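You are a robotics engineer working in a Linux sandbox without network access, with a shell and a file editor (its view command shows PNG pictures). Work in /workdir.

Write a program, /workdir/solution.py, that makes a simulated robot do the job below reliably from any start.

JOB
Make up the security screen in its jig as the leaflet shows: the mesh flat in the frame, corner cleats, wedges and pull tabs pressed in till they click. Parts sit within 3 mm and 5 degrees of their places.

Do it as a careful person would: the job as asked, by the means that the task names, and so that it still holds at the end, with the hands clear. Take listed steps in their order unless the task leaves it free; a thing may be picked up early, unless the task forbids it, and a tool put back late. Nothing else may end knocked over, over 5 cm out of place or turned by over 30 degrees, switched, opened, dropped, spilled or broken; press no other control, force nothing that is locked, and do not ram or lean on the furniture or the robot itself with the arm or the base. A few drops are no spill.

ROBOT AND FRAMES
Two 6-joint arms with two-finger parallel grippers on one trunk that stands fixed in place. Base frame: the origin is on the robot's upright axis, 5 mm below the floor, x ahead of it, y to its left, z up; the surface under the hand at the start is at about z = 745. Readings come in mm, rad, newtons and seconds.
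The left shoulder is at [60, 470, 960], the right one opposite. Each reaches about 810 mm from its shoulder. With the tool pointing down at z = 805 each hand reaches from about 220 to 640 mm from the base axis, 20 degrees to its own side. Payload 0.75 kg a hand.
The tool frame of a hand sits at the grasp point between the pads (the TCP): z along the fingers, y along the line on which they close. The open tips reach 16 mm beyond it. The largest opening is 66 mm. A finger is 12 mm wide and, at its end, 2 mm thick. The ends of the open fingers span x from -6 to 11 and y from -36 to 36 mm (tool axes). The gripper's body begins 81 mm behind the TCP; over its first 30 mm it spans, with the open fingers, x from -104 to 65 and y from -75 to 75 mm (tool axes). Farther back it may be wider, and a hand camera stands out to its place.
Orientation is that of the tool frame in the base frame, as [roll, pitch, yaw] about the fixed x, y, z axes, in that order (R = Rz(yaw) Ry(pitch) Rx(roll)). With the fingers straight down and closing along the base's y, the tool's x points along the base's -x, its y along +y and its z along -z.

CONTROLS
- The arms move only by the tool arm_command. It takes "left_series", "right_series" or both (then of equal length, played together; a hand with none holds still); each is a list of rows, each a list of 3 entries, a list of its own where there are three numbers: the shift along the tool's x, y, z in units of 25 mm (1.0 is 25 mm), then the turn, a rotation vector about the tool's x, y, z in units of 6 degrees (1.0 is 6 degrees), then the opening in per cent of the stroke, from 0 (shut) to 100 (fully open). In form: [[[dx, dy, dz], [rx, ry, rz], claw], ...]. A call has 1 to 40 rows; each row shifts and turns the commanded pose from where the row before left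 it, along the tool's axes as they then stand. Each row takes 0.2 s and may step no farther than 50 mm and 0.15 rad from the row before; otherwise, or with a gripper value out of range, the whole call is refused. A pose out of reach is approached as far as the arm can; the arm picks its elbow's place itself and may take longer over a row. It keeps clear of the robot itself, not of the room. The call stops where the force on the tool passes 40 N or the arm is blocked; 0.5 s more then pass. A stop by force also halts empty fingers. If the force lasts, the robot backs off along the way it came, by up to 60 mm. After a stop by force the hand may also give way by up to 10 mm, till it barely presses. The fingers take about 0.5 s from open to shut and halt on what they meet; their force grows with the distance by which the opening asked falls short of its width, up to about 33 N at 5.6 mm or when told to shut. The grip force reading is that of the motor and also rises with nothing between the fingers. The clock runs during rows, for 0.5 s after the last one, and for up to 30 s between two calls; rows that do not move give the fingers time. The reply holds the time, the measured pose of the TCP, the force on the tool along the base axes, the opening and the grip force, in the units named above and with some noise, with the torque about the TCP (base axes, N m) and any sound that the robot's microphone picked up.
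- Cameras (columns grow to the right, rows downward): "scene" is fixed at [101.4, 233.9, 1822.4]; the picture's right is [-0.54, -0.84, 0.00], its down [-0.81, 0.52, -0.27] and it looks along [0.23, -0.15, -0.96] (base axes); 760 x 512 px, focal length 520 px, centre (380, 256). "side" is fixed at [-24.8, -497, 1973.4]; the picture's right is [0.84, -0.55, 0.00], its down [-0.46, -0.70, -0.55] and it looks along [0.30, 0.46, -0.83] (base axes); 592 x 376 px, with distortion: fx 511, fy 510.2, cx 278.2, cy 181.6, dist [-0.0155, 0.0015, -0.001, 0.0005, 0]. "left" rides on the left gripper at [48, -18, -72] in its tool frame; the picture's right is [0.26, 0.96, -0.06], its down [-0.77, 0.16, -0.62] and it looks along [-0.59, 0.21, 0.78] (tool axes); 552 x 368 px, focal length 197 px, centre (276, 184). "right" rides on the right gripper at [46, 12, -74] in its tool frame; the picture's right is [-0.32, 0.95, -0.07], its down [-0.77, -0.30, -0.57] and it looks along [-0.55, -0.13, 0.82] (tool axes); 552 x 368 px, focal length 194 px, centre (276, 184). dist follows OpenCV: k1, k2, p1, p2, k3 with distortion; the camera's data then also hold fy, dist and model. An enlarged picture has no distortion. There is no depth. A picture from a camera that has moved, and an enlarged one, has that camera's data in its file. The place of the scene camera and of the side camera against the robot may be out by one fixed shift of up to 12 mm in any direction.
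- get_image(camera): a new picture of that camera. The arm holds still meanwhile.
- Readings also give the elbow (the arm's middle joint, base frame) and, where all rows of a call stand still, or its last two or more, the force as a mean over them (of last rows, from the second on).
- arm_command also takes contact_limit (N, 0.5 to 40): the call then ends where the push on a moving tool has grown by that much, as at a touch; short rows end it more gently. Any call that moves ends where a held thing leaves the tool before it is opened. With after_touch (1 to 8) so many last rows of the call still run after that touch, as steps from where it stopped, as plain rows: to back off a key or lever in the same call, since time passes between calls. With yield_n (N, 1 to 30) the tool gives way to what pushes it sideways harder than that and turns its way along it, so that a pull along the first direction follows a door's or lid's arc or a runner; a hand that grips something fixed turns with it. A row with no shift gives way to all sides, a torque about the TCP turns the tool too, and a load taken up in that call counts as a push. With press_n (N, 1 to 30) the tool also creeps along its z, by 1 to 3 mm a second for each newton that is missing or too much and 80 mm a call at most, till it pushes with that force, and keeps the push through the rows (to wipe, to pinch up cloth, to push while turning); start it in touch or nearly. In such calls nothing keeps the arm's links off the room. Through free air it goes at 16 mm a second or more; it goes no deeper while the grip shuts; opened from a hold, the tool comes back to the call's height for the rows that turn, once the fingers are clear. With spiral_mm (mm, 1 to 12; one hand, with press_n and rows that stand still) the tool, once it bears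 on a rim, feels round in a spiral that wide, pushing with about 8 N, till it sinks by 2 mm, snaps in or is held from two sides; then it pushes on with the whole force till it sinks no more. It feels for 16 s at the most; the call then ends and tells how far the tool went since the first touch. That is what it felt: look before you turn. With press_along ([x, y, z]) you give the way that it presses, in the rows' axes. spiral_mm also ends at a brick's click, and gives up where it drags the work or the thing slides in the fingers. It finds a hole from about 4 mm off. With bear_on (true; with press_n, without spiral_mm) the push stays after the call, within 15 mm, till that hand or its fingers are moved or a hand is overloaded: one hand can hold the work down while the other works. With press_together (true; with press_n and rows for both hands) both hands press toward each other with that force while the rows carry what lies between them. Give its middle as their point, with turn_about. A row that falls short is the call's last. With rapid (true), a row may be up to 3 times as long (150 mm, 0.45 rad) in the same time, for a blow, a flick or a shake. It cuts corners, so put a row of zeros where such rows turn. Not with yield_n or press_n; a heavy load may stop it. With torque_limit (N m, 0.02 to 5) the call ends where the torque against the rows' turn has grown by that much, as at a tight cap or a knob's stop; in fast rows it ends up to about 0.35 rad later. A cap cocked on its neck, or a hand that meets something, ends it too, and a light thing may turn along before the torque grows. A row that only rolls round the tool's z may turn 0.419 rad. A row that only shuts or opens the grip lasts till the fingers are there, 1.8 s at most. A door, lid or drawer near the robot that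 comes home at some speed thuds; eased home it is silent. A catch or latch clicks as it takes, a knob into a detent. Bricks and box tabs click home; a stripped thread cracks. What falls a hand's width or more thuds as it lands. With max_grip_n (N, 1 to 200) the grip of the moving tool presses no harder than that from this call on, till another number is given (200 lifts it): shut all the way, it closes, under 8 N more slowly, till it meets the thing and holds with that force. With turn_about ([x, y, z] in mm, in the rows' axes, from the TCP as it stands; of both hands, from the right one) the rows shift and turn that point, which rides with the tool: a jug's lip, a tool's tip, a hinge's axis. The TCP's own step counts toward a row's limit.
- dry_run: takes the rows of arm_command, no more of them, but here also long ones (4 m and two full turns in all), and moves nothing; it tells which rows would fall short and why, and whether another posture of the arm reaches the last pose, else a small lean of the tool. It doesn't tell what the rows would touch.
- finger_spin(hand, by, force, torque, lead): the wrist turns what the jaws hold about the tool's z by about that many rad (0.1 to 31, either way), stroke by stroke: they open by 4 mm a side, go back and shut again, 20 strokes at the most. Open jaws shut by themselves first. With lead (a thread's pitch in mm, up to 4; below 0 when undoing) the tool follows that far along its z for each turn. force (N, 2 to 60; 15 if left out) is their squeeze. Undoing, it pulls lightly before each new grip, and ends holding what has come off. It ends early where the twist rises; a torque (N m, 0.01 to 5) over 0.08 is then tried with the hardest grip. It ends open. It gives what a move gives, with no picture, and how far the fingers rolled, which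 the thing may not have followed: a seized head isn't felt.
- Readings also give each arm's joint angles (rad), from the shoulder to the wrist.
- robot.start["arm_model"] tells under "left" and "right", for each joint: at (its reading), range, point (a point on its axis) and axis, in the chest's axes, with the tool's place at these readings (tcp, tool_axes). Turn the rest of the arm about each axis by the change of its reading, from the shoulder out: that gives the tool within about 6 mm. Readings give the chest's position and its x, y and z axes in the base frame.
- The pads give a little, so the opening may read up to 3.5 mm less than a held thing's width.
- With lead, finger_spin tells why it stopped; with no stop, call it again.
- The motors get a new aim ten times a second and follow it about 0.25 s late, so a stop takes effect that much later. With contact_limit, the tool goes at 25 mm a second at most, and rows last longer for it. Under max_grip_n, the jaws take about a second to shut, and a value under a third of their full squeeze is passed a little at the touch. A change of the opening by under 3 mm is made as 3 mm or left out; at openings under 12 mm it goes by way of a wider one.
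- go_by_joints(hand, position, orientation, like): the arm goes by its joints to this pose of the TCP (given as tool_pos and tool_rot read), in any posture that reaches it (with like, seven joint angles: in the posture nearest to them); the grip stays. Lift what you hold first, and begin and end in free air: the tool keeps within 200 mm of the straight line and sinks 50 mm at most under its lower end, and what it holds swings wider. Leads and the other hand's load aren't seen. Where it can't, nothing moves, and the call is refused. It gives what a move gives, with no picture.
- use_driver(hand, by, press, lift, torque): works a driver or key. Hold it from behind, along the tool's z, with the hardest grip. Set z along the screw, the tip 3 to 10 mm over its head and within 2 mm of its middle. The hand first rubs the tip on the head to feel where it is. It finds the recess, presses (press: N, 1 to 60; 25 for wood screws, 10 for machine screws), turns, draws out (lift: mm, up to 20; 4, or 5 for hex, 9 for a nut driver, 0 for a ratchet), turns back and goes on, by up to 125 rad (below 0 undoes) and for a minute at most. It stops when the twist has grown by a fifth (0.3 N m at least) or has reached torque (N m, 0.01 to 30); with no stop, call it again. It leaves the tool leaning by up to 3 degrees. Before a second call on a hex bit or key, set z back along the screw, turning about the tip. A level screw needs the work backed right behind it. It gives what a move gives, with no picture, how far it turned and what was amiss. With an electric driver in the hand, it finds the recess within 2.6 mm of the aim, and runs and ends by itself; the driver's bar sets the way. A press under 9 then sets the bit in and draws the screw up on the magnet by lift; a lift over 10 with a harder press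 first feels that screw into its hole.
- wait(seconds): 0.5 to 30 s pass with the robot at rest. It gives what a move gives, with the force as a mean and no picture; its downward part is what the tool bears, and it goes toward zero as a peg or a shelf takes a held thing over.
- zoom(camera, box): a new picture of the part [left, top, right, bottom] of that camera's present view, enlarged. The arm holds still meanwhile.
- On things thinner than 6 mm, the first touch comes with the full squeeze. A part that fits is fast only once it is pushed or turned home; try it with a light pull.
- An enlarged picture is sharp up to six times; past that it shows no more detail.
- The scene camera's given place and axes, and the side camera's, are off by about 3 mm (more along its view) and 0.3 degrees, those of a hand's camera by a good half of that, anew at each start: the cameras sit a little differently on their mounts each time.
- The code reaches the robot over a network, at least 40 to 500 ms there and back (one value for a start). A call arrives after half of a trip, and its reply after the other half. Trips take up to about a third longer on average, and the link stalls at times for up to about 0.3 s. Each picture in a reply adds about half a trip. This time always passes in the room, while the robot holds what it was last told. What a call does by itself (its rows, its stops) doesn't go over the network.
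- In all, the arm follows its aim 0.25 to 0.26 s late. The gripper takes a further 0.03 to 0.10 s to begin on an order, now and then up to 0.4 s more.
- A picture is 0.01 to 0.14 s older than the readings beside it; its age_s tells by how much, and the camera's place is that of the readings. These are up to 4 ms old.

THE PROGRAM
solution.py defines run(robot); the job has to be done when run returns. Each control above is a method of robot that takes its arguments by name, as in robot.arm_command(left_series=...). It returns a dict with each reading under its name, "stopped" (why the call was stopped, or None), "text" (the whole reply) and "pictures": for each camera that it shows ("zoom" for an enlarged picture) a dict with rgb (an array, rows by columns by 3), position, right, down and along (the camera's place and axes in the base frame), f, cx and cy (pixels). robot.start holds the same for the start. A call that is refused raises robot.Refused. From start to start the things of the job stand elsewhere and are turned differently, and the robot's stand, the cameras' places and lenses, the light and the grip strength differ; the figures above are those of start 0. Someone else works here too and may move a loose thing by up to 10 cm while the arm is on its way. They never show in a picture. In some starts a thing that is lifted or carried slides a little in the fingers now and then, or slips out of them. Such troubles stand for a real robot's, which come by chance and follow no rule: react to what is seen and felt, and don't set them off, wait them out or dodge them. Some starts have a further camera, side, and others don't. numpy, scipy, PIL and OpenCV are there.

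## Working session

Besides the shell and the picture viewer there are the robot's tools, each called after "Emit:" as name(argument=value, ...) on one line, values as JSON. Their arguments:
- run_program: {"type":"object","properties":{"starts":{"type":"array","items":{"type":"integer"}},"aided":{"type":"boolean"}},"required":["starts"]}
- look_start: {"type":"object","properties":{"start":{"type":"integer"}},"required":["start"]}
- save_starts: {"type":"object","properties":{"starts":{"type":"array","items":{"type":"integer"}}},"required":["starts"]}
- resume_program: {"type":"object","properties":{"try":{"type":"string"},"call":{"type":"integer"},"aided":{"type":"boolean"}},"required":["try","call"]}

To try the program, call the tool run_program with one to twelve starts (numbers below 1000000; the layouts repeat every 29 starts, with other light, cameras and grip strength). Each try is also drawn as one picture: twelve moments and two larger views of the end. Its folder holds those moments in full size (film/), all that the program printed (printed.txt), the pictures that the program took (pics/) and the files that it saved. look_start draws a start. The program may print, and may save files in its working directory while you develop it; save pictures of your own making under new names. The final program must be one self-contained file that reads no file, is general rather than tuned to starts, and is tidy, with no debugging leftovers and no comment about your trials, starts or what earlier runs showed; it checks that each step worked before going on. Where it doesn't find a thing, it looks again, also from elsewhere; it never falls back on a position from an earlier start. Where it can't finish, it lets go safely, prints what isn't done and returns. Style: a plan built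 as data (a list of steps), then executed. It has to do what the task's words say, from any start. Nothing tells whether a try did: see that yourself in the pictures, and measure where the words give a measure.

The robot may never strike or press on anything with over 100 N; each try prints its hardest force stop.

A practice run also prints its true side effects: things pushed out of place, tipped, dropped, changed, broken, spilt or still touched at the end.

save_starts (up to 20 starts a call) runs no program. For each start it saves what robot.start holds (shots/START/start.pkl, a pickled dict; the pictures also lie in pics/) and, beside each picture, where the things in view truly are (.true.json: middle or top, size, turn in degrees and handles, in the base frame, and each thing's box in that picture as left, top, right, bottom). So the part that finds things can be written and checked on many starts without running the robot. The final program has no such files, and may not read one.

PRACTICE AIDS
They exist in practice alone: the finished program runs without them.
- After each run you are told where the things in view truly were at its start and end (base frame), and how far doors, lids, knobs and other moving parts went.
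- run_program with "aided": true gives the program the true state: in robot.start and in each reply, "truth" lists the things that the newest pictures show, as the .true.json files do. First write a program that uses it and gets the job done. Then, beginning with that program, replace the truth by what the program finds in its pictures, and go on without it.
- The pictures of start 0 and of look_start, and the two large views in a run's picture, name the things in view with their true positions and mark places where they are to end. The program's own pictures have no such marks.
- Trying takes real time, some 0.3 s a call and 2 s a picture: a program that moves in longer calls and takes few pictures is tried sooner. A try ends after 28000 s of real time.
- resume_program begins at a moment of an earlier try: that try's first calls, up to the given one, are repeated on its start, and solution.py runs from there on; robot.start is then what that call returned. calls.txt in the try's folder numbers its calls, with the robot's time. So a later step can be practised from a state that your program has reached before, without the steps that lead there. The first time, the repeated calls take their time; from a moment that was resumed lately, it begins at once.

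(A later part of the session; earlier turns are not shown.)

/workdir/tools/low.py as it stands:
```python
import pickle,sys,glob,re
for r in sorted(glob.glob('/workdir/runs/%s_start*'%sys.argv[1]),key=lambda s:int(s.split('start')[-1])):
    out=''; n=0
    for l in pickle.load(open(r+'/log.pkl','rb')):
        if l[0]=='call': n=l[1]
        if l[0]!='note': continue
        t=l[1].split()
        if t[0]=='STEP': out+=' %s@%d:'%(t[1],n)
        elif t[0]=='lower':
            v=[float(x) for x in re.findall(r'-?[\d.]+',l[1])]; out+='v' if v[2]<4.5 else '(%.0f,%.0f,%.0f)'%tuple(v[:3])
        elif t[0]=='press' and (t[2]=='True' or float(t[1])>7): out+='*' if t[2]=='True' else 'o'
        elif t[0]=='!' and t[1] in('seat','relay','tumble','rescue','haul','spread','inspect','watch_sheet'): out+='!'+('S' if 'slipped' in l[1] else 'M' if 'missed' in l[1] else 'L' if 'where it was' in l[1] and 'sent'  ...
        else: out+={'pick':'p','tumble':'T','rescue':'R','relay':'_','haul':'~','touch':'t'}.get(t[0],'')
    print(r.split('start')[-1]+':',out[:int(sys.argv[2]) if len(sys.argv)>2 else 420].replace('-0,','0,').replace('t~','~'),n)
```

Emit:
run_program(starts=[58,59,60,61,62,63,64,65,66,68,70,71], aided=true)

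```text
start 58: the program ran to its end; ended at 1462 s after 740 calls; force stops 1, the hardest at 42 N; side effects: none; picture: runs/023_start58/film.png
truly, at the start (base frame, mm): long frame bar middle [675.0, 393.0, 752.0], turned 54.0 degrees; short frame bar middle [364.0, 419.0, 752.0], turned -74.0 degrees; long frame bar middle [510.0, 473.0, 752.0], turned -66.0 degrees; short frame bar middle [299.0, 354.0, 752.0], turned -75.0 degrees; steel mesh sheet middle [523.0, -199.0, 772.0], turned -80.0 degrees; corner cleat middle [291.0, 573.0, 753.0], turned 123.0 degrees; long mesh wedge middle [398.0, -228.0, 761.0], turned -85.0 degrees; corner cleat middle [224.0, 391.0, 753.0], turned 1.0 degrees; short mesh wedge middle [314.0, -235.0, 761.0], turned 95.0 degrees; pull tab middle [292.0, -8.0, 752.0], turned -11.0 degrees; corner cleat middle [287.0, 169.0, 753.0], turned 87.0 degrees; long mesh wedge middle [356.0, -231.0, 761.0], turned -85.0 degrees; corner cleat middle [252.0, 77.0, 753.0], turned 25.0 degrees; short mesh wedge middle [473.0, -66.0, 752.0], turned 3.0 degrees; pull tab middle [294.0, -72.0, 752.0], turned -77.0 degrees; wedge board middle [335.0, -233.0, 753.0], turned -85.0 degrees
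truly, at the end (base frame, mm): long frame bar middle [380.0, 91.0, 768.0], turned -87.0 degrees; short frame bar middle [464.0, 2.0, 764.0], turned 5.0 degrees; long frame bar middle [510.0, 473.0, 752.0], turned -66.0 degrees; short frame bar middle [529.0, 83.0, 764.0], turned 95.0 degrees; steel mesh sheet middle [523.0, -199.0, 772.0], turned -80.0 degrees; corner cleat middle [291.0, 573.0, 753.0], turned 123.0 degrees; long mesh wedge middle [398.0, -228.0, 761.0], turned -85.0 degrees; corner cleat middle [224.0, 391.0, 753.0], turned 1.0 degrees; short mesh wedge middle [314.0, -235.0, 761.0], turned 95.0 degrees; pull tab middle [292.0, -8.0, 752.0], turned -11.0 degrees; corner cleat middle [515.0, 208.0, 765.0], turned 95.0 degrees; long mesh wedge middle [356.0, -231.0, 761.0], turned -85.0 degrees; corner cleat middle [252.0, 77.0, 753.0], turned 25.0 degrees; short mesh wedge middle [473.0, -66.0, 752.0], turned 3.0 degrees; pull tab middle [294.0, -72.0, 752.0], turned -77.0 degrees; door roller box middle [458.0, -846.0, 765.0], turned -83.0 degrees
FAILED far left cleat it has not worked after many attempts
FAILED far right cleat it has not worked after many attempts
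FAILED near right cleat it has not worked after many attempts
FAILED near left cleat it has not worked after many attempts
CRASH .join(w[0] for w in t.kind.name.split())+'?'*t.unclear,t.merit,t.middle.round().astype(int),'' if t.pose[2,2]>.95 else '/%d'%np.degrees(np.arccos(t.pose[2,2]))) for t in f.bench.things if not t.seated and t.kind.name==f.step.kind))
                                                                                                           ~~~^~~~~~~~~~
TypeError: can't multiply sequence by non-int of type 'numpy.bool'

start 59: the program crashed; ended at 2004 s after 1301 calls; force stops 0; side effects: ss bar3 is still touched; picture: runs/023_start59/film.png
truly, at the start (base frame, mm): long frame bar middle [493.0, 303.0, 748.0], turned -98.0 degrees; short frame bar middle [563.0, 285.0, 748.0], turned 74.0 degrees; long frame bar middle [668.0, 284.0, 748.0], turned -92.0 degrees; short frame bar middle [376.0, 269.0, 748.0], turned -73.0 degrees; steel mesh sheet middle [599.0, -198.0, 770.0], turned -120.0 degrees; corner cleat middle [348.0, 444.0, 748.0], turned 139.0 degrees; long mesh wedge middle [466.0, -270.0, 757.0], turned -75.0 degrees; corner cleat middle [380.0, 41.0, 748.0], turned 116.0 degrees; short mesh wedge middle [390.0, -291.0, 757.0], turned 105.0 degrees; pull tab middle [313.0, 42.0, 747.0], turned -80.0 degrees; corner cleat middle [323.0, 258.0, 748.0], turned -85.0 degrees; long mesh wedge middle [428.0, -281.0, 757.0], turned -75.0 degrees; corner cleat middle [325.0, 177.0, 748.0], turned -179.0 degrees; short mesh wedge middle [353.0, -105.0, 748.0], turned 37.0 degrees; pull tab middle [377.0, 108.0, 747.0], turned 97.0 degrees; wedge board middle [409.0, -286.0, 748.0], turned -75.0 degrees
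truly, at the end (base frame, mm): long frame bar middle [594.0, 15.0, 759.0], turned 95.0 degrees; short frame bar middle [517.0, 105.0, 759.0], turned -175.0 degrees; long frame bar middle [457.0, 3.0, 759.0], turned -85.0 degrees; short frame bar middle [532.0, -93.0, 777.0], turned 5.0 degrees; steel mesh sheet middle [587.0, -176.0, 770.0], turned -124.0 degrees; corner cleat middle [348.0, 444.0, 748.0], turned 139.0 degrees; long mesh wedge middle [466.0, -270.0, 757.0], turned -75.0 degrees; corner cleat middle [380.0, 41.0, 748.0], turned 116.0 degrees; short mesh wedge middle [390.0, -291.0, 757.0], turned 105.0 degrees; pull tab middle [313.0, 42.0, 747.0], turned -80.0 degrees; corner cleat middle [323.0, 258.0, 748.0], turned -85.0 degrees; long mesh wedge middle [428.0, -281.0, 757.0], turned -75.0 degrees; corner cleat middle [325.0, 177.0, 748.0], turned -179.0 degrees; short mesh wedge middle [353.0, -105.0, 748.0], turned 37.0 degrees; pull tab middle [377.0, 108.0, 747.0], turned 97.0 degrees; mesh rest middle [598.0, -202.0, 755.0], turned -95.0 degrees
call cap

start 60: the program ran to its end; ended at 588 s after 350 calls; force stops 0; side effects: none; picture: runs/023_start60/film.png
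truly, at the start (base frame, mm): long frame bar middle [558.0, 411.0, 739.0], turned 94.0 degrees; short frame bar middle [372.0, 389.0, 739.0], turned -70.0 degrees; long frame bar middle [471.0, 357.0, 739.0], turned 94.0 degrees; short frame bar middle [315.0, 331.0, 739.0], turned -75.0 degrees; steel mesh sheet middle [626.0, -219.0, 758.0], turned 119.0 degrees; corner cleat middle [254.0, 313.0, 740.0], turned -76.0 degrees; long mesh wedge middle [454.0, -268.0, 749.0], turned -72.0 degrees; corner cleat middle [251.0, 171.0, 740.0], turned 22.0 degrees; short mesh wedge middle [372.0, -296.0, 749.0], turned 108.0 degrees; pull tab middle [301.0, -131.0, 739.0], turned 56.0 degrees; corner cleat middle [326.0, 53.0, 740.0], turned 41.0 degrees; long mesh wedge middle [413.0, -282.0, 749.0], turned -72.0 degrees; corner cleat middle [306.0, 124.0, 740.0], turned -150.0 degrees; short mesh wedge middle [331.0, -309.0, 749.0], turned 108.0 degrees; pull tab middle [392.0, -116.0, 739.0], turned -54.0 degrees; wedge board middle [392.0, -289.0, 740.0], turned -72.0 degrees
truly, at the end (base frame, mm): long frame bar middle [407.0, 72.0, 752.0], turned -83.0 degrees; short frame bar middle [468.0, 185.0, 752.0], turned -173.0 degrees; long frame bar middle [554.0, 90.0, 752.0], turned 97.0 degrees; short frame bar middle [493.0, -23.0, 752.0], turned 7.0 degrees; steel mesh sheet middle [626.0, -219.0, 758.0], turned 119.0 degrees; corner cleat middle [401.0, 171.0, 759.0], turned -173.0 degrees; long mesh wedge middle [454.0, -268.0, 749.0], turned -72.0 degrees; corner cleat middle [425.0, -25.0, 759.0], turned -83.0 degrees; short mesh wedge middle [372.0, -296.0, 749.0], turned 108.0 degrees; pull tab middle [301.0, -131.0, 739.0], turned 56.0 degrees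; corner cleat middle [560.0, -9.0, 759.0], turned 7.0 degrees; long mesh wedge middle [413.0, -282.0, 749.0], turned -72.0 degrees; corner cleat middle [536.0, 187.0, 759.0], turned 97.0 degrees; short mesh wedge middle [331.0, -309.0, 749.0], turned 108.0 degrees; pull tab middle [392.0, -116.0, 739.0], turned -54.0 degrees; pull handle box middle [426.0, -877.0, 746.0], turned -85.0 degrees
CRASH .join(w[0] for w in t.kind.name.split())+'?'*t.unclear,t.merit,t.middle.round().astype(int),'' if t.pose[2,2]>.95 else '/%d'%np.degrees(np.arccos(t.pose[2,2]))) for t in f.bench.things if not t.seated and t.kind.name==f.step.kind))
                                                                                                           ~~~^~~~~~~~~~
TypeError: can't multiply sequence by non-int of type 'numpy.bool'

start 61: the program ran to its end; ended at 719 s after 418 calls; force stops 1, the hardest at 45 N; side effects: none; picture: runs/023_start61/film.png
truly, at the start (base frame, mm): long frame bar middle [632.0, 351.0, 756.0], turned -99.0 degrees; short frame bar middle [506.0, 390.0, 756.0], turned 74.0 degrees; long frame bar middle [398.0, 357.0, 756.0], turned 74.0 degrees; short frame bar middle [325.0, 328.0, 756.0], turned -113.0 degrees; steel mesh sheet middle [532.0, -178.0, 775.0], turned -65.0 degrees; corner cleat middle [315.0, 549.0, 757.0], turned -100.0 degrees; long mesh wedge middle [373.0, -280.0, 765.0], turned -102.0 degrees; corner cleat middle [579.0, 29.0, 757.0], turned 59.0 degrees; short mesh wedge middle [294.0, -263.0, 765.0], turned 78.0 degrees; pull tab middle [279.0, 170.0, 756.0], turned -10.0 degrees; corner cleat middle [240.0, 224.0, 757.0], turned 84.0 degrees; long mesh wedge middle [333.0, -272.0, 765.0],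 turned -102.0 degrees; corner cleat middle [261.0, -64.0, 757.0], turned -32.0 degrees; short mesh wedge middle [267.0, -140.0, 756.0], turned 171.0 degrees; pull tab middle [255.0, 469.0, 756.0], turned 52.0 degrees; wedge board middle [314.0, -267.0, 757.0], turned -102.0 degrees
truly, at the end (base frame, mm): long frame bar middle [374.0, 63.0, 768.0], turned -93.0 degrees; short frame bar middle [448.0, 157.0, 768.0], turned 177.0 degrees; long frame bar middle [512.0, 55.0, 768.0], turned 87.0 degrees; short frame bar middle [438.0, -38.0, 768.0], turned -3.0 degrees; steel mesh sheet middle [532.0, -178.0, 775.0], turned -65.0 degrees; corner cleat middle [375.0, -29.0, 775.0], turned -93.0 degrees; long mesh wedge middle [373.0, -280.0, 765.0], turned -102.0 degrees; corner cleat middle [384.0, 155.0, 775.0], turned 177.0 degrees; short mesh wedge middle [294.0, -263.0, 765.0], turned 78.0 degrees; pull tab middle [279.0, 170.0, 756.0], turned -10.0 degrees; corner cleat middle [511.0, 148.0, 775.0], turned 87.0 degrees; long mesh wedge middle [333.0, -272.0, 765.0], turned -102.0 degrees; corner cleat middle [501.0, -36.0, 775.0], turned -3.0 degrees; short mesh wedge middle [267.0, -140.0, 756.0], turned 171.0 degrees; pull tab middle [255.0, 469.0, 756.0], turned 52.0 degrees; pull handle box middle [226.0, -876.0, 764.0], turned -95.0 degrees
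CRASH .join(w[0] for w in t.kind.name.split())+'?'*t.unclear,t.merit,t.middle.round().astype(int),'' if t.pose[2,2]>.95 else '/%d'%np.degrees(np.arccos(t.pose[2,2]))) for t in f.bench.things if not t.seated and t.kind.name==f.step.kind))
                                                                                                           ~~~^~~~~~~~~~
TypeError: can't multiply sequence by non-int of type 'numpy.bool'

start 62: the program ran to its end; ended at 745 s after 471 calls; force stops 1, the hardest at 44 N; side effects: none; picture: runs/023_start62/film.png
truly, at the start (base frame, mm): long frame bar middle [470.0, 408.0, 744.0], turned 97.0 degrees; short frame bar middle [675.0, 153.0, 744.0], turned -81.0 degrees; long frame bar middle [583.0, 329.0, 744.0], turned -83.0 degrees; short frame bar middle [390.0, 325.0, 744.0], turned -112.0 degrees; steel mesh sheet middle [614.0, -211.0, 764.0], turned -116.0 degrees; corner cleat middle [334.0, -138.0, 745.0], turned 22.0 degrees; long mesh wedge middle [448.0, -315.0, 753.0], turned -98.0 degrees; corner cleat middle [362.0, 144.0, 745.0], turned 30.0 degrees; short mesh wedge middle [464.0, -153.0, 744.0], turned -174.0 degrees; pull tab middle [308.0, 203.0, 744.0], turned -114.0 degrees; corner cleat middle [376.0, 26.0, 745.0], turned -98.0 degrees; long mesh wedge middle [410.0, -295.0, 753.0], turned -97.0 degrees; corner cleat middle [304.0, 44.0, 745.0], turned 77.0 degrees; short mesh wedge middle [328.0, -285.0, 753.0], turned 83.0 degrees; pull tab middle [339.0, 466.0, 744.0], turned 124.0 degrees; wedge board middle [389.0, -293.0, 745.0], turned -97.0 degrees
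truly, at the end (base frame, mm): long frame bar middle [579.0, 15.0, 756.0], turned 89.0 degrees; short frame bar middle [506.0, -84.0, 756.0], turned -1.0 degrees; long frame bar middle [438.0, 17.0, 756.0], turned -91.0 degrees; short frame bar middle [510.0, 116.0, 756.0], turned 179.0 degrees; steel mesh sheet middle [614.0, -211.0, 764.0], turned -116.0 degrees; corner cleat middle [442.0, -77.0, 763.0], turned -91.0 degrees; long mesh wedge middle [448.0, -315.0, 753.0], turned -98.0 degrees; corner cleat middle [575.0, 109.0, 763.0], turned 89.0 degrees; short mesh wedge middle [515.0, -152.0, 744.0], turned -174.0 degrees; pull tab middle [308.0, 203.0, 744.0], turned -114.0 degrees; corner cleat middle [445.0, 111.0, 763.0], turned 179.0 degrees; long mesh wedge middle [410.0, -295.0, 753.0], turned -97.0 degrees; corner cleat middle [571.0, -79.0, 763.0], turned -1.0 degrees; short mesh wedge middle [328.0, -285.0, 753.0], turned 83.0 degrees; pull tab middle [339.0, 466.0, 744.0], turned 124.0 degrees; pull handle box middle [327.0, -927.0, 751.0], turned -93.0 degrees
CRASH .join(w[0] for w in t.kind.name.split())+'?'*t.unclear,t.merit,t.middle.round().astype(int),'' if t.pose[2,2]>.95 else '/%d'%np.degrees(np.arccos(t.pose[2,2]))) for t in f.bench.things if not t.seated and t.kind.name==f.step.kind))
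                                                                                                           ~~~^~~~~~~~~~
TypeError: can't multiply sequence by non-int of type 'numpy.bool'

start 63: the program ran to its end; ended at 664 s after 298 calls; force stops 0; side effects: none; picture: runs/023_start63/film.png
truly, at the start (base frame, mm): long frame bar middle [448.0, 195.0, 746.0], turned -101.0 degrees; short frame bar middle [573.0, 142.0, 746.0], turned 93.0 degrees; long frame bar middle [505.0, 220.0, 746.0], turned 79.0 degrees; short frame bar middle [634.0, 198.0, 746.0], turned -77.0 degrees; steel mesh sheet middle [586.0, -474.0, 766.0], turned 70.0 degrees; corner cleat middle [428.0, 47.0, 746.0], turned -55.0 degrees; long mesh wedge middle [407.0, -451.0, 755.0], turned -103.0 degrees; corner cleat middle [388.0, 247.0, 746.0], turned -97.0 degrees; short mesh wedge middle [408.0, -305.0, 746.0], turned 176.0 degrees; pull tab middle [379.0, 413.0, 745.0], turned 39.0 degrees; corner cleat middle [331.0, -192.0, 746.0], turned 88.0 degrees; long mesh wedge middle [367.0, -442.0, 755.0], turned -103.0 degrees; corner cleat middle [343.0, -47.0, 746.0], turned -60.0 degrees; short mesh wedge middle [298.0, -298.0, 746.0], turned -127.0 degrees; pull tab middle [359.0, 115.0, 745.0], turned 73.0 degrees; wedge board middle [347.0, -438.0, 747.0], turned -103.0 degrees
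truly, at the end (base frame, mm): long frame bar middle [469.0, -39.0, 764.0], turned -18.0 degrees; short frame bar middle [573.0, 142.0, 746.0], turned 93.0 degrees; long frame bar middle [505.0, 220.0, 746.0], turned 79.0 degrees; short frame bar middle [634.0, 198.0, 746.0], turned -77.0 degrees; steel mesh sheet middle [586.0, -474.0, 766.0], turned 70.0 degrees; corner cleat middle [428.0, 47.0, 746.0], turned -55.0 degrees; long mesh wedge middle [407.0, -451.0, 755.0], turned -103.0 degrees; corner cleat middle [388.0, 247.0, 746.0], turned -97.0 degrees; short mesh wedge middle [408.0, -305.0, 746.0], turned 176.0 degrees; pull tab middle [379.0, 413.0, 745.0], turned 39.0 degrees; corner cleat middle [331.0, -192.0, 746.0], turned 88.0 degrees; long mesh wedge middle [367.0, -442.0, 755.0], turned -103.0 degrees; corner cleat middle [343.0, -47.0, 746.0], turned -60.0 degrees; short mesh wedge middle [298.0, -298.0, 746.0], turned -127.0 degrees; pull tab middle [359.0, 115.0, 745.0], turned 73.0 degrees; wedge board middle [347.0, -438.0, 747.0], turned -103.0 degrees
Giving up: it has not worked after many attempts.
Not done: far long bar, near long bar, left short bar, right short bar, far left cleat, far right cleat, near right cleat, near left cleat, mesh, far long wedge, near long wedge, right short wedge, left short wedge, left pull tab, right pull tab

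start 64: the program ran to its end; ended at 859 s after 456 calls; force stops 3, the hardest at 46 N; side effects: none; picture: runs/023_start64/film.png
truly, at the start (base frame, mm): long frame bar middle [717.0, 412.0, 749.0], turned 21.0 degrees; short frame bar middle [440.0, 340.0, 749.0], turned 99.0 degrees; long frame bar middle [358.0, 385.0, 749.0], turned 85.0 degrees; short frame bar middle [495.0, 377.0, 749.0], turned 102.0 degrees; steel mesh sheet middle [601.0, -210.0, 770.0], turned 113.0 degrees; corner cleat middle [268.0, 486.0, 750.0], turned -76.0 degrees; long mesh wedge middle [482.0, -243.0, 759.0], turned -87.0 degrees; corner cleat middle [284.0, 388.0, 750.0], turned -62.0 degrees; short mesh wedge middle [392.0, -247.0, 759.0], turned 93.0 degrees; pull tab middle [311.0, 85.0, 748.0], turned 40.0 degrees; corner cleat middle [281.0, 303.0, 750.0], turned -167.0 degrees; long mesh wedge middle [437.0, -245.0, 759.0], turned -87.0 degrees; corner cleat middle [290.0, 179.0, 750.0], turned 30.0 degrees; short mesh wedge middle [346.0, -249.0, 759.0], turned 93.0 degrees; pull tab middle [327.0, 0.0, 748.0], turned -53.0 degrees; wedge board middle [414.0, -246.0, 750.0], turned -87.0 degrees
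truly, at the end (base frame, mm): long frame bar middle [428.0, 73.0, 762.0], turned -85.0 degrees; short frame bar middle [497.0, 189.0, 762.0], turned -175.0 degrees; long frame bar middle [583.0, 85.0, 762.0], turned 95.0 degrees; short frame bar middle [514.0, -31.0, 762.0], turned 5.0 degrees; steel mesh sheet middle [601.0, -210.0, 770.0], turned 113.0 degrees; corner cleat middle [426.0, 177.0, 770.0], turned -175.0 degrees; long mesh wedge middle [482.0, -243.0, 759.0], turned -87.0 degrees; corner cleat middle [443.0, -31.0, 770.0], turned -86.0 degrees; short mesh wedge middle [392.0, -247.0, 759.0], turned 93.0 degrees; pull tab middle [311.0, 85.0, 748.0], turned 40.0 degrees; corner cleat middle [585.0, -18.0, 770.0], turned 5.0 degrees; long mesh wedge middle [437.0, -245.0, 759.0], turned -87.0 degrees; corner cleat middle [569.0, 189.0, 770.0], turned 95.0 degrees; short mesh wedge middle [346.0, -249.0, 759.0], turned 93.0 degrees; pull tab middle [327.0, 0.0, 748.0], turned -53.0 degrees; pull handle box middle [416.0, -877.0, 755.0], turned -87.0 degrees
CRASH .join(w[0] for w in t.kind.name.split())+'?'*t.unclear,t.merit,t.middle.round().astype(int),'' if t.pose[2,2]>.95 else '/%d'%np.degrees(np.arccos(t.pose[2,2]))) for t in f.bench.things if not t.seated and t.kind.name==f.step.kind))
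                                                                                                           ~~~^~~~~~~~~~
TypeError: can't multiply sequence by non-int of type 'numpy.bool'

start 65: the program ran to its end; ended at 587 s after 265 calls; force stops 0; side effects: none; picture: runs/023_start65/film.png
truly, at the start (base frame, mm): long frame bar middle [736.0, 372.0, 748.0], turned -104.0 degrees; short frame bar middle [540.0, 334.0, 748.0], turned -85.0 degrees; long frame bar middle [609.0, 249.0, 748.0], turned -91.0 degrees; short frame bar middle [469.0, 275.0, 748.0], turned -94.0 degrees; steel mesh sheet middle [599.0, -323.0, 769.0], turned -89.0 degrees; corner cleat middle [457.0, 420.0, 749.0], turned 173.0 degrees; long mesh wedge middle [497.0, -350.0, 758.0], turned -93.0 degrees; corner cleat middle [377.0, 320.0, 749.0], turned 94.0 degrees; short mesh wedge middle [353.0, -191.0, 748.0], turned 64.0 degrees; pull tab middle [502.0, 171.0, 747.0], turned -153.0 degrees; corner cleat middle [378.0, 198.0, 749.0], turned -108.0 degrees; long mesh wedge middle [452.0, -348.0, 758.0], turned -93.0 degrees; corner cleat middle [386.0, 76.0, 749.0], turned 167.0 degrees; short mesh wedge middle [311.0, -357.0, 748.0], turned 86.0 degrees; pull tab middle [360.0, -74.0, 747.0], turned 84.0 degrees; wedge board middle [429.0, -347.0, 749.0], turned -93.0 degrees
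truly, at the end (base frame, mm): long frame bar middle [806.0, 404.0, 748.0], turned -105.0 degrees; short frame bar middle [540.0, 334.0, 748.0], turned -85.0 degrees; long frame bar middle [631.0, -41.0, 761.0], turned 87.0 degrees; short frame bar middle [469.0, 275.0, 748.0], turned -94.0 degrees; steel mesh sheet middle [599.0, -323.0, 769.0], turned -89.0 degrees; corner cleat middle [457.0, 420.0, 749.0], turned 173.0 degrees; long mesh wedge middle [497.0, -350.0, 758.0], turned -93.0 degrees; corner cleat middle [377.0, 320.0, 749.0], turned 94.0 degrees; short mesh wedge middle [353.0, -191.0, 748.0], turned 64.0 degrees; pull tab middle [502.0, 171.0, 747.0], turned -153.0 degrees; corner cleat middle [378.0, 198.0, 749.0], turned -108.0 degrees; long mesh wedge middle [452.0, -348.0, 758.0], turned -93.0 degrees; corner cleat middle [386.0, 76.0, 749.0], turned 167.0 degrees; short mesh wedge middle [311.0, -357.0, 748.0], turned 86.0 degrees; pull tab middle [360.0, -74.0, 747.0], turned 84.0 degrees; pull handle box middle [344.0, -973.0, 755.0], turned -95.0 degrees
Giving up: it has not worked after many attempts.
Not done: near long bar, left short bar, right short bar, far left cleat, far right cleat, near right cleat, near left cleat, mesh, far long wedge, near long wedge, right short wedge, left short wedge, left pull tab, right pull tab

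start 66: the program ran to its end; ended at 1009 s after 553 calls; force stops 0; side effects: none; picture: runs/023_start66/film.png
truly, at the start (base frame, mm): long frame bar middle [570.0, 437.0, 743.0], turned -93.0 degrees; short frame bar middle [505.0, 291.0, 743.0], turned 86.0 degrees; long frame bar middle [700.0, 468.0, 743.0], turned -61.0 degrees; short frame bar middle [398.0, 334.0, 743.0], turned -84.0 degrees; steel mesh sheet middle [670.0, -276.0, 763.0], turned 71.0 degrees; corner cleat middle [345.0, 523.0, 744.0], turned -177.0 degrees; long mesh wedge middle [525.0, -280.0, 753.0], turned -88.0 degrees; corner cleat middle [337.0, 365.0, 744.0], turned -119.0 degrees; short mesh wedge middle [380.0, -40.0, 744.0], turned -42.0 degrees; pull tab middle [322.0, -120.0, 743.0], turned -106.0 degrees; corner cleat middle [338.0, 268.0, 744.0], turned -63.0 degrees; long mesh wedge middle [481.0, -282.0, 753.0], turned -88.0 degrees; corner cleat middle [337.0, 164.0, 744.0], turned 16.0 degrees; short mesh wedge middle [334.0, -238.0, 744.0], turned 102.0 degrees; pull tab middle [375.0, -154.0, 743.0], turned -162.0 degrees; wedge board middle [458.0, -283.0, 744.0], turned -88.0 degrees
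truly, at the end (base frame, mm): long frame bar middle [614.0, 51.0, 756.0], turned 96.0 degrees; short frame bar middle [527.0, 150.0, 756.0], turned -174.0 degrees; long frame bar middle [463.0, 34.0, 756.0], turned -84.0 degrees; short frame bar middle [550.0, -65.0, 756.0], turned 6.0 degrees; steel mesh sheet middle [670.0, -276.0, 763.0], turned 71.0 degrees; corner cleat middle [480.0, -66.0, 763.0], turned -84.0 degrees; long mesh wedge middle [525.0, -280.0, 753.0], turned -88.0 degrees; corner cleat middle [597.0, 151.0, 763.0], turned 96.0 degrees; short mesh wedge middle [380.0, -40.0, 744.0], turned -42.0 degrees; pull tab middle [322.0, -120.0, 743.0], turned -106.0 degrees; corner cleat middle [458.0, 136.0, 763.0], turned -174.0 degrees; long mesh wedge middle [481.0, -282.0, 753.0], turned -88.0 degrees; corner cleat middle [619.0, -51.0, 763.0], turned 6.0 degrees; short mesh wedge middle [334.0, -238.0, 744.0], turned 102.0 degrees; pull tab middle [375.0, -154.0, 743.0], turned -162.0 degrees
CRASH .join(w[0] for w in t.kind.name.split())+'?'*t.unclear,t.merit,t.middle.round().astype(int),'' if t.pose[2,2]>.95 else '/%d'%np.degrees(np.arccos(t.pose[2,2]))) for t in f.bench.things if not t.seated and t.kind.name==f.step.kind))
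                                                                                                           ~~~^~~~~~~~~~
TypeError: can't multiply sequence by non-int of type 'numpy.bool'

start 68: the program ran to its end; ended at 775 s after 374 calls; force stops 0; side effects: none; picture: runs/023_start68/film.png
truly, at the start (base frame, mm): long frame bar middle [403.0, 147.0, 751.0], turned -94.0 degrees; short frame bar middle [528.0, 226.0, 751.0], turned 76.0 degrees; long frame bar middle [474.0, 289.0, 751.0], turned -96.0 degrees; short frame bar middle [608.0, 138.0, 751.0], turned -98.0 degrees; steel mesh sheet middle [579.0, -419.0, 772.0], turned 116.0 degrees; corner cleat middle [352.0, -36.0, 752.0], turned -60.0 degrees; long mesh wedge middle [473.0, -448.0, 760.0], turned -93.0 degrees; corner cleat middle [321.0, 174.0, 752.0], turned 162.0 degrees; short mesh wedge middle [723.0, -388.0, 751.0], turned 63.0 degrees; pull tab middle [376.0, -169.0, 750.0], turned -151.0 degrees; corner cleat middle [329.0, 66.0, 752.0], turned -81.0 degrees; long mesh wedge middle [431.0, -454.0, 760.0], turned -92.0 degrees; corner cleat middle [595.0, -275.0, 752.0], turned -86.0 degrees; short mesh wedge middle [441.0, -285.0, 751.0], turned -10.0 degrees; pull tab middle [393.0, 315.0, 750.0], turned -90.0 degrees; wedge board middle [411.0, -445.0, 752.0], turned -93.0 degrees
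truly, at the end (base frame, mm): long frame bar middle [441.0, -107.0, 763.0], turned -90.0 degrees; short frame bar middle [511.0, -6.0, 763.0], turned -180.0 degrees; long frame bar middle [583.0, -106.0, 763.0], turned 90.0 degrees; short frame bar middle [513.0, -207.0, 763.0], turned 0.0 degrees; steel mesh sheet middle [579.0, -419.0, 772.0], turned 116.0 degrees; corner cleat middle [578.0, -201.0, 770.0], turned 0.0 degrees; long mesh wedge middle [473.0, -448.0, 760.0], turned -93.0 degrees; corner cleat middle [577.0, -12.0, 770.0], turned 90.0 degrees; short mesh wedge middle [723.0, -388.0, 751.0], turned 63.0 degrees; pull tab middle [376.0, -169.0, 750.0], turned -151.0 degrees; corner cleat middle [446.0, -12.0, 770.0], turned -180.0 degrees; long mesh wedge middle [431.0, -454.0, 760.0], turned -92.0 degrees; corner cleat middle [448.0, -202.0, 770.0], turned -90.0 degrees; short mesh wedge middle [441.0, -285.0, 751.0], turned -10.0 degrees; pull tab middle [393.0, 315.0, 750.0], turned -90.0 degrees; wedge board middle [411.0, -445.0, 752.0], turned -93.0 degrees
CRASH .join(w[0] for w in t.kind.name.split())+'?'*t.unclear,t.merit,t.middle.round().astype(int),'' if t.pose[2,2]>.95 else '/%d'%np.degrees(np.arccos(t.pose[2,2]))) for t in f.bench.things if not t.seated and t.kind.name==f.step.kind))
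                                                                                                           ~~~^~~~~~~~~~
TypeError: can't multiply sequence by non-int of type 'numpy.bool'

start 70: the program ran to its end; ended at 621 s after 343 calls; force stops 0; side effects: none; picture: runs/023_start70/film.png
truly, at the start (base frame, mm): long frame bar middle [654.0, 299.0, 742.0], turned -107.0 degrees; short frame bar middle [425.0, 299.0, 742.0], turned -98.0 degrees; long frame bar middle [356.0, 318.0, 742.0], turned 89.0 degrees; short frame bar middle [526.0, 303.0, 742.0], turned -78.0 degrees; steel mesh sheet middle [596.0, -310.0, 764.0], turned 107.0 degrees; corner cleat middle [321.0, 479.0, 743.0], turned 169.0 degrees; long mesh wedge middle [452.0, -293.0, 752.0], turned -66.0 degrees; corner cleat middle [297.0, 316.0, 743.0], turned -110.0 degrees; short mesh wedge middle [343.0, -263.0, 752.0], turned 113.0 degrees; pull tab middle [312.0, 125.0, 742.0], turned -35.0 degrees; corner cleat middle [325.0, -54.0, 743.0], turned -18.0 degrees; long mesh wedge middle [611.0, -143.0, 742.0], turned 14.0 degrees; corner cleat middle [349.0, 34.0, 743.0], turned -119.0 degrees; short mesh wedge middle [331.0, -346.0, 752.0], turned -66.0 degrees; pull tab middle [328.0, -162.0, 742.0], turned 115.0 degrees; wedge board middle [392.0, -320.0, 743.0], turned -66.0 degrees
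truly, at the end (base frame, mm): long frame bar middle [417.0, -2.0, 755.0], turned -85.0 degrees; short frame bar middle [501.0, -101.0, 755.0], turned 5.0 degrees; long frame bar middle [567.0, 12.0, 755.0], turned 95.0 degrees; short frame bar middle [482.0, 111.0, 755.0], turned -175.0 degrees; steel mesh sheet middle [596.0, -310.0, 764.0], turned 107.0 degrees; corner cleat middle [432.0, -101.0, 763.0], turned -85.0 degrees; long mesh wedge middle [452.0, -293.0, 752.0], turned -66.0 degrees; corner cleat middle [414.0, 99.0, 763.0], turned -175.0 degrees; short mesh wedge middle [343.0, -263.0, 752.0], turned 113.0 degrees; pull tab middle [312.0, 125.0, 742.0], turned -35.0 degrees; corner cleat middle [570.0, -88.0, 763.0], turned 5.0 degrees; long mesh wedge middle [611.0, -143.0, 742.0], turned 14.0 degrees; corner cleat middle [551.0, 112.0, 763.0], turned 95.0 degrees; short mesh wedge middle [331.0, -346.0, 752.0], turned -66.0 degrees; pull tab middle [328.0, -162.0, 742.0], turned 115.0 degrees
CRASH .join(w[0] for w in t.kind.name.split())+'?'*t.unclear,t.merit,t.middle.round().astype(int),'' if t.pose[2,2]>.95 else '/%d'%np.degrees(np.arccos(t.pose[2,2]))) for t in f.bench.things if not t.seated and t.kind.name==f.step.kind))
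                                                                                                           ~~~^~~~~~~~~~
TypeError: can't multiply sequence by non-int of type 'numpy.bool'

start 71: the program ran to its end; ended at 772 s after 440 calls; force stops 1, the hardest at 42 N; side effects: none; picture: runs/023_start71/film.png
truly, at the start (base frame, mm): long frame bar middle [511.0, 313.0, 750.0], turned -89.0 degrees; short frame bar middle [617.0, 254.0, 750.0], turned -69.0 degrees; long frame bar middle [438.0, 332.0, 750.0], turned -86.0 degrees; short frame bar middle [381.0, 292.0, 750.0], turned -84.0 degrees; steel mesh sheet middle [601.0, -311.0, 768.0], turned -70.0 degrees; corner cleat middle [309.0, 463.0, 751.0], turned 97.0 degrees; long mesh wedge middle [461.0, -313.0, 760.0], turned -86.0 degrees; corner cleat middle [623.0, -141.0, 751.0], turned -43.0 degrees; short mesh wedge middle [354.0, -170.0, 751.0], turned -70.0 degrees; pull tab middle [299.0, -177.0, 750.0], turned -80.0 degrees; corner cleat middle [306.0, 224.0, 751.0], turned 109.0 degrees; long mesh wedge middle [418.0, -316.0, 760.0], turned -86.0 degrees; corner cleat middle [293.0, 100.0, 751.0], turned 171.0 degrees; short mesh wedge middle [293.0, -328.0, 751.0], turned -93.0 degrees; pull tab middle [324.0, -16.0, 750.0], turned -135.0 degrees; wedge board middle [396.0, -317.0, 751.0], turned -86.0 degrees
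truly, at the end (base frame, mm): long frame bar middle [426.0, 7.0, 762.0], turned -86.0 degrees; short frame bar middle [507.0, -94.0, 762.0], turned 4.0 degrees; long frame bar middle [574.0, 16.0, 762.0], turned 94.0 degrees; short frame bar middle [494.0, 117.0, 762.0], turned -176.0 degrees; steel mesh sheet middle [601.0, -311.0, 768.0], turned -70.0 degrees; corner cleat middle [439.0, -92.0, 770.0], turned -86.0 degrees; long mesh wedge middle [461.0, -313.0, 760.0], turned -86.0 degrees; corner cleat middle [575.0, -83.0, 770.0], turned 4.0 degrees; short mesh wedge middle [354.0, -170.0, 751.0], turned -70.0 degrees; pull tab middle [299.0, -177.0, 750.0], turned -80.0 degrees; corner cleat middle [562.0, 115.0, 770.0], turned 94.0 degrees; long mesh wedge middle [418.0, -316.0, 760.0], turned -86.0 degrees; corner cleat middle [426.0, 106.0, 770.0], turned -176.0 degrees; short mesh wedge middle [293.0, -328.0, 751.0], turned -93.0 degrees; pull tab middle [324.0, -16.0, 750.0], turned -135.0 degrees
CRASH .join(w[0] for w in t.kind.name.split())+'?'*t.unclear,t.merit,t.middle.round().astype(int),'' if t.pose[2,2]>.95 else '/%d'%np.degrees(np.arccos(t.pose[2,2]))) for t in f.bench.things if not t.seated and t.kind.name==f.step.kind))
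                                                                                                           ~~~^~~~~~~~~~
TypeError: can't multiply sequence by non-int of type 'numpy.bool'
```

```bash
cd /workdir && sed -i "s/'?'\*t.unclear/'?'*bool(t.unclear)/" dev/dbg.py && python3 tools/low.py 023 300; cat tools/show.py
```

```text
58:  0@0:!Lpv 1@100:pvpvpvto 2@248:pv 3@294:pv 4@354:pvototototo 5@507: 6@584: 7@661: 8@738: 740
59:  0@0:pv 1@63:pv 2@95:!Lpv 3@131:pv_pvvvvv!vpvvpvvvvv!vpvvv(2,1,4)(1,1,6)!vpvvvvv!vpvvv(0,0,6)v!vpvvvvv!vpvvv(0,1,6)v!vpvv 1301
60:  0@0:pv 1@73:pv 2@95:pv 3@129:pvv 4@192:pv* 5@224:pvot* 6@285:pv* 7@317:pv* 8@348: 350
61:  0@0:pv 1@67:pv 2@90:pv 3@137:pv 4@212:p(-1,1,7)v* 5@262:pvotot* 6@323:pvot* 7@368:pvot* 8@416: 418
62:  0@0:pv 1@72:pv 2@123:pv 3@160:~pv_pvto 4@257:pvot* 5@318:pv* 6@362:p(1,2,7)v* 7@422:pvot* 8@469: 471
63:  0@0:pv_!S!K 298
64:  0@0:pv 1@62:pv 2@89:pv 3@127:pvvvpv 4@242:pv* 5@276:pv_pvot* 6@352:pv_pv* 7@406:p(1,1,6)ot* 8@453: 456
65:  0@0:pv_p(0,-2,6)pv_pv 1@154:! 265
66:  0@0:p!Spvpv 1@134:pv 2@198:!Lpv 3@243:pv_pv 4@321:pvot* 5@382:pv_pvotot* 6@469:pvot* 7@519:p(0,0,7)* 8@551: 553
68:  0@0:pv_pv 1@88:pv 2@121:pv 3@150:~pv_pv 4@223:p(-2,1,5)ot* 5@275:pv* 6@305:pvot* 7@344:p(1,0,6)* 8@372: 374
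70:  0@0:pv 1@66:pv 2@90:pv 3@117:pv_pv 4@174:pvot* 5@217:p(1,1,7)* 6@257:pvot* 7@300:pvot* 8@341: 343
71:  0@0:pv 1@71:pv 2@117:pv 3@160:pv_p!Spv 4@256:pv* 5@288:pvovot* 6@366:pvot* 7@411:pv* 8@438: 440
import pickle,sys,numpy as np,glob
np.set_printoptions(linewidth=200,suppress=True,precision=1)
L=pickle.load(open(glob.glob('/workdir/runs/%s*/log.pkl'%sys.argv[1])[0] if '_' not in sys.argv[1] else '/workdir/runs/%s/log.pkl'%sys.argv[1],'rb')); a,b=(int(x) for x in (sys.argv[2:4] or (0,99999))); n=0; mode=sys.argv[4] if len(sys.argv)>4 else 'nm'
for l in L:
    if l[0]=='call': n=l[1]
    if not a<=n<=b: continue
    if l[0]=='note' and 'n' in mode or l[0]=='move' and 'v' in mode: print(n,l[1])
    if l[0]=='state' and 's' in mode: print(n,'state')
    if l[0]=='match' and 'm' in mode: print(n,'  ',l[1],'%.2f/%d'%l[2:4],np.r_[l[4][:3],np.degrees(l[4][3:])])
    if l[0]=='call':
        r=l[4]
        if isinstance(r,str): print(n,'REFUSED',l[2],r); continue
        extra=[t for t in r['text'].split('\n') if not t.startswith(('left_','right_','chest','time','stops so far','left joints allow','right joints allow'))] if l[2] in('arm_command','go_by_joints') else []
        if extra or r.get('stopped'): print(n,l[2],r.get('stopped'),extra)
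        if 'c' in mode and l[2]=='arm_command':
            h='left' if 'left_series' in l[3] else 'right'; print(n,'.'.join(l[5][-4:-1]),h[0],len(l[3][h+'_series']),r['time'],r[h+'_tool_pos'],'F',r[h+'_force'],'w',r[h+'_grip_width'])
```

```bash
cd /workdir; grep -c 'bool(t.unclear)' dev/dbg.py; python3 tools/show.py 023_start59 165 240 n | cut -c1-110; echo; python3 tools/show.py 023_start58 100 250 n | grep -v 'watch_load' | cut -c1-130
```

```text
1
173    watch_load TRUE d[-5  1 -1] tilt 1 vs 1
173    pick w 33.2 in hand [ 0.8 -0.   0.1  0.  -0.  -0.4]
176    watch_load TRUE d[-4  0  0] tilt 0 vs 0
184    watch_load TRUE d[-5  1  0] tilt 0 vs 0
187    lower [ 1.3  0.3  1.7  0.1 -0.4  0.3]
192    press 6.0 False
193    watch_load TRUE d[-4  0 -1] tilt 3 vs 3
196    watch_load TRUE d[-5  0  0] tilt 1 vs 0
201    watch_load TRUE d[-4  0 -1] tilt 1 vs 0
205    watch_load TRUE d[-4  0 -1] tilt 1 vs 0
208    lower [-0.1  0.3  1.2 -0.4 -0.2  0.2]
214    press 6.0 False
215    watch_load TRUE d[-4  0 -1] tilt 4 vs 4
218    watch_load TRUE d[-4  0  0] tilt 1 vs 0
221    watch_load TRUE d[-5  0 -1] tilt 1 vs 0
224    lower [ 1.3  1.1  1.5  0.1 -0.4 -0. ]
229    press 6.0 False
230    watch_load TRUE d[-4  1 -1] tilt 2 vs 2
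233    watch_load TRUE d[-4  0  0] tilt 0 vs 0
235    watch_load TRUE d[-4  0  0] tilt 1 vs 0
238    lower [-0.   0.   1.1 -0.3 -0.5  0.1]

100    review True [ 0.2  0.1 -0.8 -0.1 -0.   0. ] TRUE d[ 11 -22   4] tilt 0 vs 0
100    seat left cost 0.3 at [ 0.  18.   2.9] z [-10.   0.] off [ 0.2  0.1 -0.8 -0.1 -0.   0. ] click False
100 STEP 1 near long bar
114    survey 
164    pick w 35.5 in hand [ 0.5  0.1  0.8 -0.2  0.2 -0.5]
181    lower [-0.   0.6  3.   0.2 -0.5  0.3]
183    press 6.0 False
187    review True [-0.5 -0.4  2.8 -2.1 -1.9 -0.2] TRUE d[10 -6  3] tilt 3 vs 3
187    seat left cost 0.6 at [ 0.  18.   3.7] z [20.  0.] off [-0.5 -0.4  2.8 -2.1 -1.9 -0.2] click False
196    pick w 35.5 in hand [-0.4  0.1 -0.5 -0.5  0.5  0. ]
209    lower [ 0.5  0.2  2.6  0.1 -0.  -0. ]
211    press 6.0 False
215    review True [ 0.1  0.1  3.  -2.  -1.7  0. ] TRUE d[10 -5  3] tilt 3 vs 3
215    seat left cost 0.0 at [ 0. 18.  2.] z [0. 0.] off [ 0.1  0.1  3.  -2.  -1.7  0. ] click False
223    pick w 35.5 in hand [ 1.7  0.1 -0.2  0.2 -0.7 -0.1]
231    lower [ 0.8  1.3  2.6  0.1 -0.4  0. ]
233    press 6.0 False
237    review True [ 0.4  0.1  2.5 -1.9 -1.3  0.1] TRUE d[10 -5  4] tilt 3 vs 2
237    seat left cost 0.0 at [ 0. 18.  2.] z [0. 0.] off [ 0.4  0.1  2.5 -1.9 -1.3  0.1] click False
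243    touch 0.8
246    press 12.0 False
248    review True [ 0.  -0.1  1.4 -0.3 -0.1  0. ] TRUE d[ 9 -4  5] tilt 3 vs 0
248 STEP 2 left short bar
```

```bash
cd /workdir && python3 tools/show.py 023_start59 184 193 c | cut -c1-130; python3 tools/show.py 023_start59 205 215 c | cut -c1-130; python3 tools/show.py 023_start60 105 129 c | tail -9| cut -c1-130;  python3 tools/show.py 023_start58 0 165 n | grep -E 'survey|!|PRINT' | cut -c1-150; python3 tools/pics.py 023_start59 184,193,215 3; cp /tmp/a.png /tmp/b.png; cat tools/pics.py
```

```text
185 glide.glide.follow r 3 362.2 [525.9, -94.7, 778.0] F [-2.5, -2.0, 4.6] w 33.2
186 new.lower.sink r 1 363.1 [526.3, -94.3, 777.5] F [-3.6, -3.2, 6.0] w 33.2
187 new.lower.sink r 1 364.0 [526.4, -94.3, 777.5] F [-1.3, -0.9, 6.4] w 33.2
188 enter.drag.follow r 1 364.9 [526.2, -93.4, 777.1] F [-4.1, -5.0, 7.3] w 33.2
189 enter.drag.follow r 1 365.8 [524.1, -91.1, 775.1] F [-1.8, -4.5, 6.7] w 33.2
190 enter.drag.follow r 1 366.7 [524.1, -90.9, 774.1] F [0.8, -1.5, 6.3] w 33.2
191 push_in.new.press r 2 367.8 [524.2, -90.8, 773.8] F [4.5, 3.3, 13.3] w 33.2
192 push_in.new.press r 3 369.3 [524.1, -90.7, 773.8] F [-0.4, -0.8, 7.7] w 33.2
206 glide.glide.follow r 2 390.9 [524.4, -95.2, 778.7] F [-2.0, -1.9, 3.3] w 33.2
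207 new.lower.sink r 1 391.8 [524.7, -94.6, 777.7] F [-4.8, -4.8, 6.4] w 33.2
208 new.lower.sink r 1 392.7 [524.9, -94.4, 777.6] F [-8.1, -7.0, 8.0] w 33.2
209 enter.drag.follow r 1 393.6 [524.6, -91.3, 775.4] F [-3.8, -3.3, 7.2] w 33.5
210 enter.drag.follow r 1 394.5 [524.9, -90.4, 774.1] F [-5.9, -5.9, 9.0] w 33.2
211 enter.drag.follow r 1 395.5 [524.9, -90.2, 774.3] F [1.1, 0.5, 4.0] w 33.2
212 enter.drag.follow r 1 396.4 [524.9, -90.1, 774.1] F [-0.5, -0.6, 6.2] w 33.2
213 push_in.new.press r 2 397.5 [524.8, -90.2, 773.8] F [5.1, 4.6, 11.2] w 33.2
214 push_in.new.press r 3 398.8 [524.7, -90.1, 774.0] F [0.5, 0.4, 3.6] w 33.2
119 new.lower.sink l 1 203.8 [469.9, 189.7, 771.1] F [-1.1, -0.6, 6.1] w 36.2
120 enter.drag.follow l 1 204.7 [469.9, 189.4, 770.9] F [-5.9, 5.3, 8.6] w 36.2
121 enter.drag.follow l 1 205.7 [470.0, 188.3, 770.8] F [-5.9, 7.3, 8.7] w 36.2
122 enter.drag.follow l 1 206.6 [467.8, 184.1, 767.5] F [-2.8, 4.1, 3.8] w 36.5
123 enter.drag.follow l 1 207.5 [468.3, 183.8, 765.4] F [-2.9, 3.7, 4.6] w 36.2
124 push_in.new.press l 2 208.6 [468.9, 183.9, 764.7] F [5.7, -2.6, 9.9] w 36.2
125 push_in.new.press l 3 210.0 [468.7, 184.1, 764.4] F [1.3, -0.2, 2.0] w 36.2
127 seat.release.follow l 2 211.9 [468.3, 183.5, 764.3] F [-4.7, 3.7, 1.4] w 44.2
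128 glide.glide.follow l 4 213.4 [465.0, 184.4, 794.5] F [0.6, 0.7, -4.4] w 44.2
44    survey lb0.9[299 319 749]
57   ! pick the long bar is not where it was
57   ! seat the long bar is not where it was
57 PRINT far long bar: the long bar is not where it was
73    survey lb0.9[299 319 749]
114    survey 
exec(open('/workdir/dev/env.py').read())
L=loadlog(sys.argv[1]); N=[n for a in sys.argv[2].split(',') for n in picnums(L,int(a.split('-')[0]),int(a.split('-')[-1]))]
cols=int(sys.argv[3]) if len(sys.argv)>3 else 3
sheet([label(bright(logpic(L,n)),str(n)) for n in N],cols,min(552,1500//cols))
```

View /tmp/b.png

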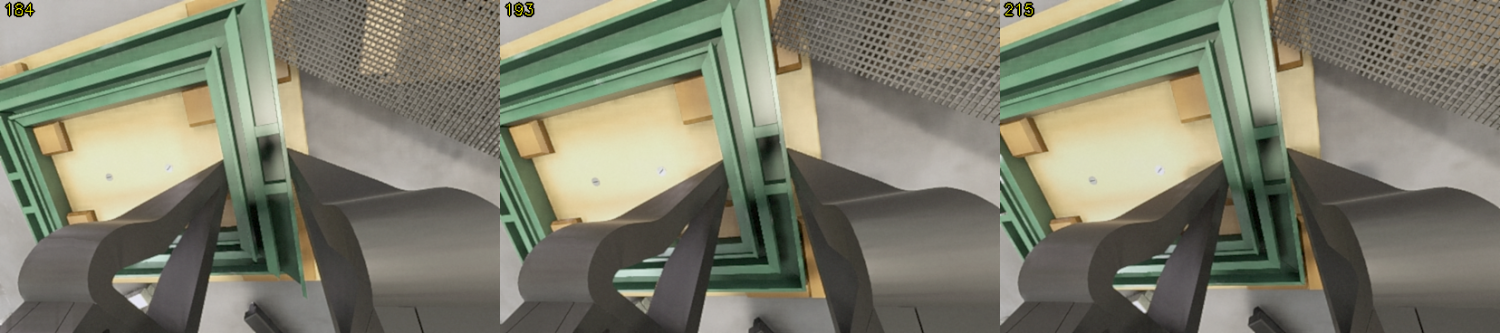

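```bash
cd /workdir && cat tools/tr.py; python3 tools/tr.py 023s59 120 260 'bar|steel' | cut -c1-200 | tail -22; python3 tools/show.py 023_start59 240 330 n | grep -v watch_load | cut -c1-130
```

```text
import pickle,sys,re
L=pickle.load(open('/workdir/runs/%s/log.pkl'%sys.argv[1].replace('s','_start'),'rb')); a,b=int(sys.argv[2]),int(sys.argv[3]); seen=set()
for l in L:
    if l[0]=='call' and a<=l[1]<=b and isinstance(l[4],dict):
        new=[t for t in ('%s y%d t%d %s'%(' '.join('%d'%c for c in t['centre']),t['yaw'],t['tilt'],'-'.join('%d'%z for z in t['foot_top_z'])) for t in l[4].get('truth',[]) if re.search(sys.argv[4],t['name'])) if t not in seen]
        seen|=set(new)
        if new: print(l[1],' | '.join(new))
227 532 -88 765 y5 t2 756-775 | 599 -196 779 y-121 t11 758-800
228 599 -196 780 y-121 t12 758-801
231 531 -87 776 y5 t2 767-786
232 533 -90 797 y5 t1 790-804
233 533 -90 797 y5 t0 790-804
234 534 -91 779 y5 t1 771-786
235 534 -92 778 y5 t1 771-785
236 534 -91 768 y5 t1 760-775
237 534 -91 767 y5 t1 759-775
238 534 -91 767 y5 t1 758-775
240 599 -195 781 y-121 t13 757-804
242 534 -88 763 y5 t3 752-775 | 599 -195 781 y-121 t13 757-805
244 534 -87 763 y5 t3 752-775
246 598 -195 781 y-121 t13 757-804
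251 599 -195 781 y-121 t12 758-803
252 599 -195 780 y-121 t12 758-803
253 532 -88 775 y5 t4 763-787 | 598 -197 770 y-120 t0 769-771
254 531 -92 795 y5 t1 788-803
255 531 -91 794 y5 t1 787-801
257 531 -93 779 y5 t0 772-786
258 532 -94 776 y5 t1 769-783 | 599 -197 771 y-120 t2 767-775
259 532 -93 777 y5 t1 770-784
251    press 6.0 False
270    lower [ 1.2  1.5  1.5  0.1 -0.   0.1]
275    press 6.0 False
277   ! seat the short bar does not go in
277 PRINT right short bar: the short bar does not go in
284    lower [ 0.2 -0.7 -0.2  0.1  0.  -0.1]
308    survey sb1.5[461 -50 773]
317    pick w 33.2 in hand [-1.1  0.2 -0.3 -0.2 -0.1 -0. ]
324    lower [ 1.2  1.8  1.8  0.5 -0.2 -0. ]
330    press 6.0 False
```

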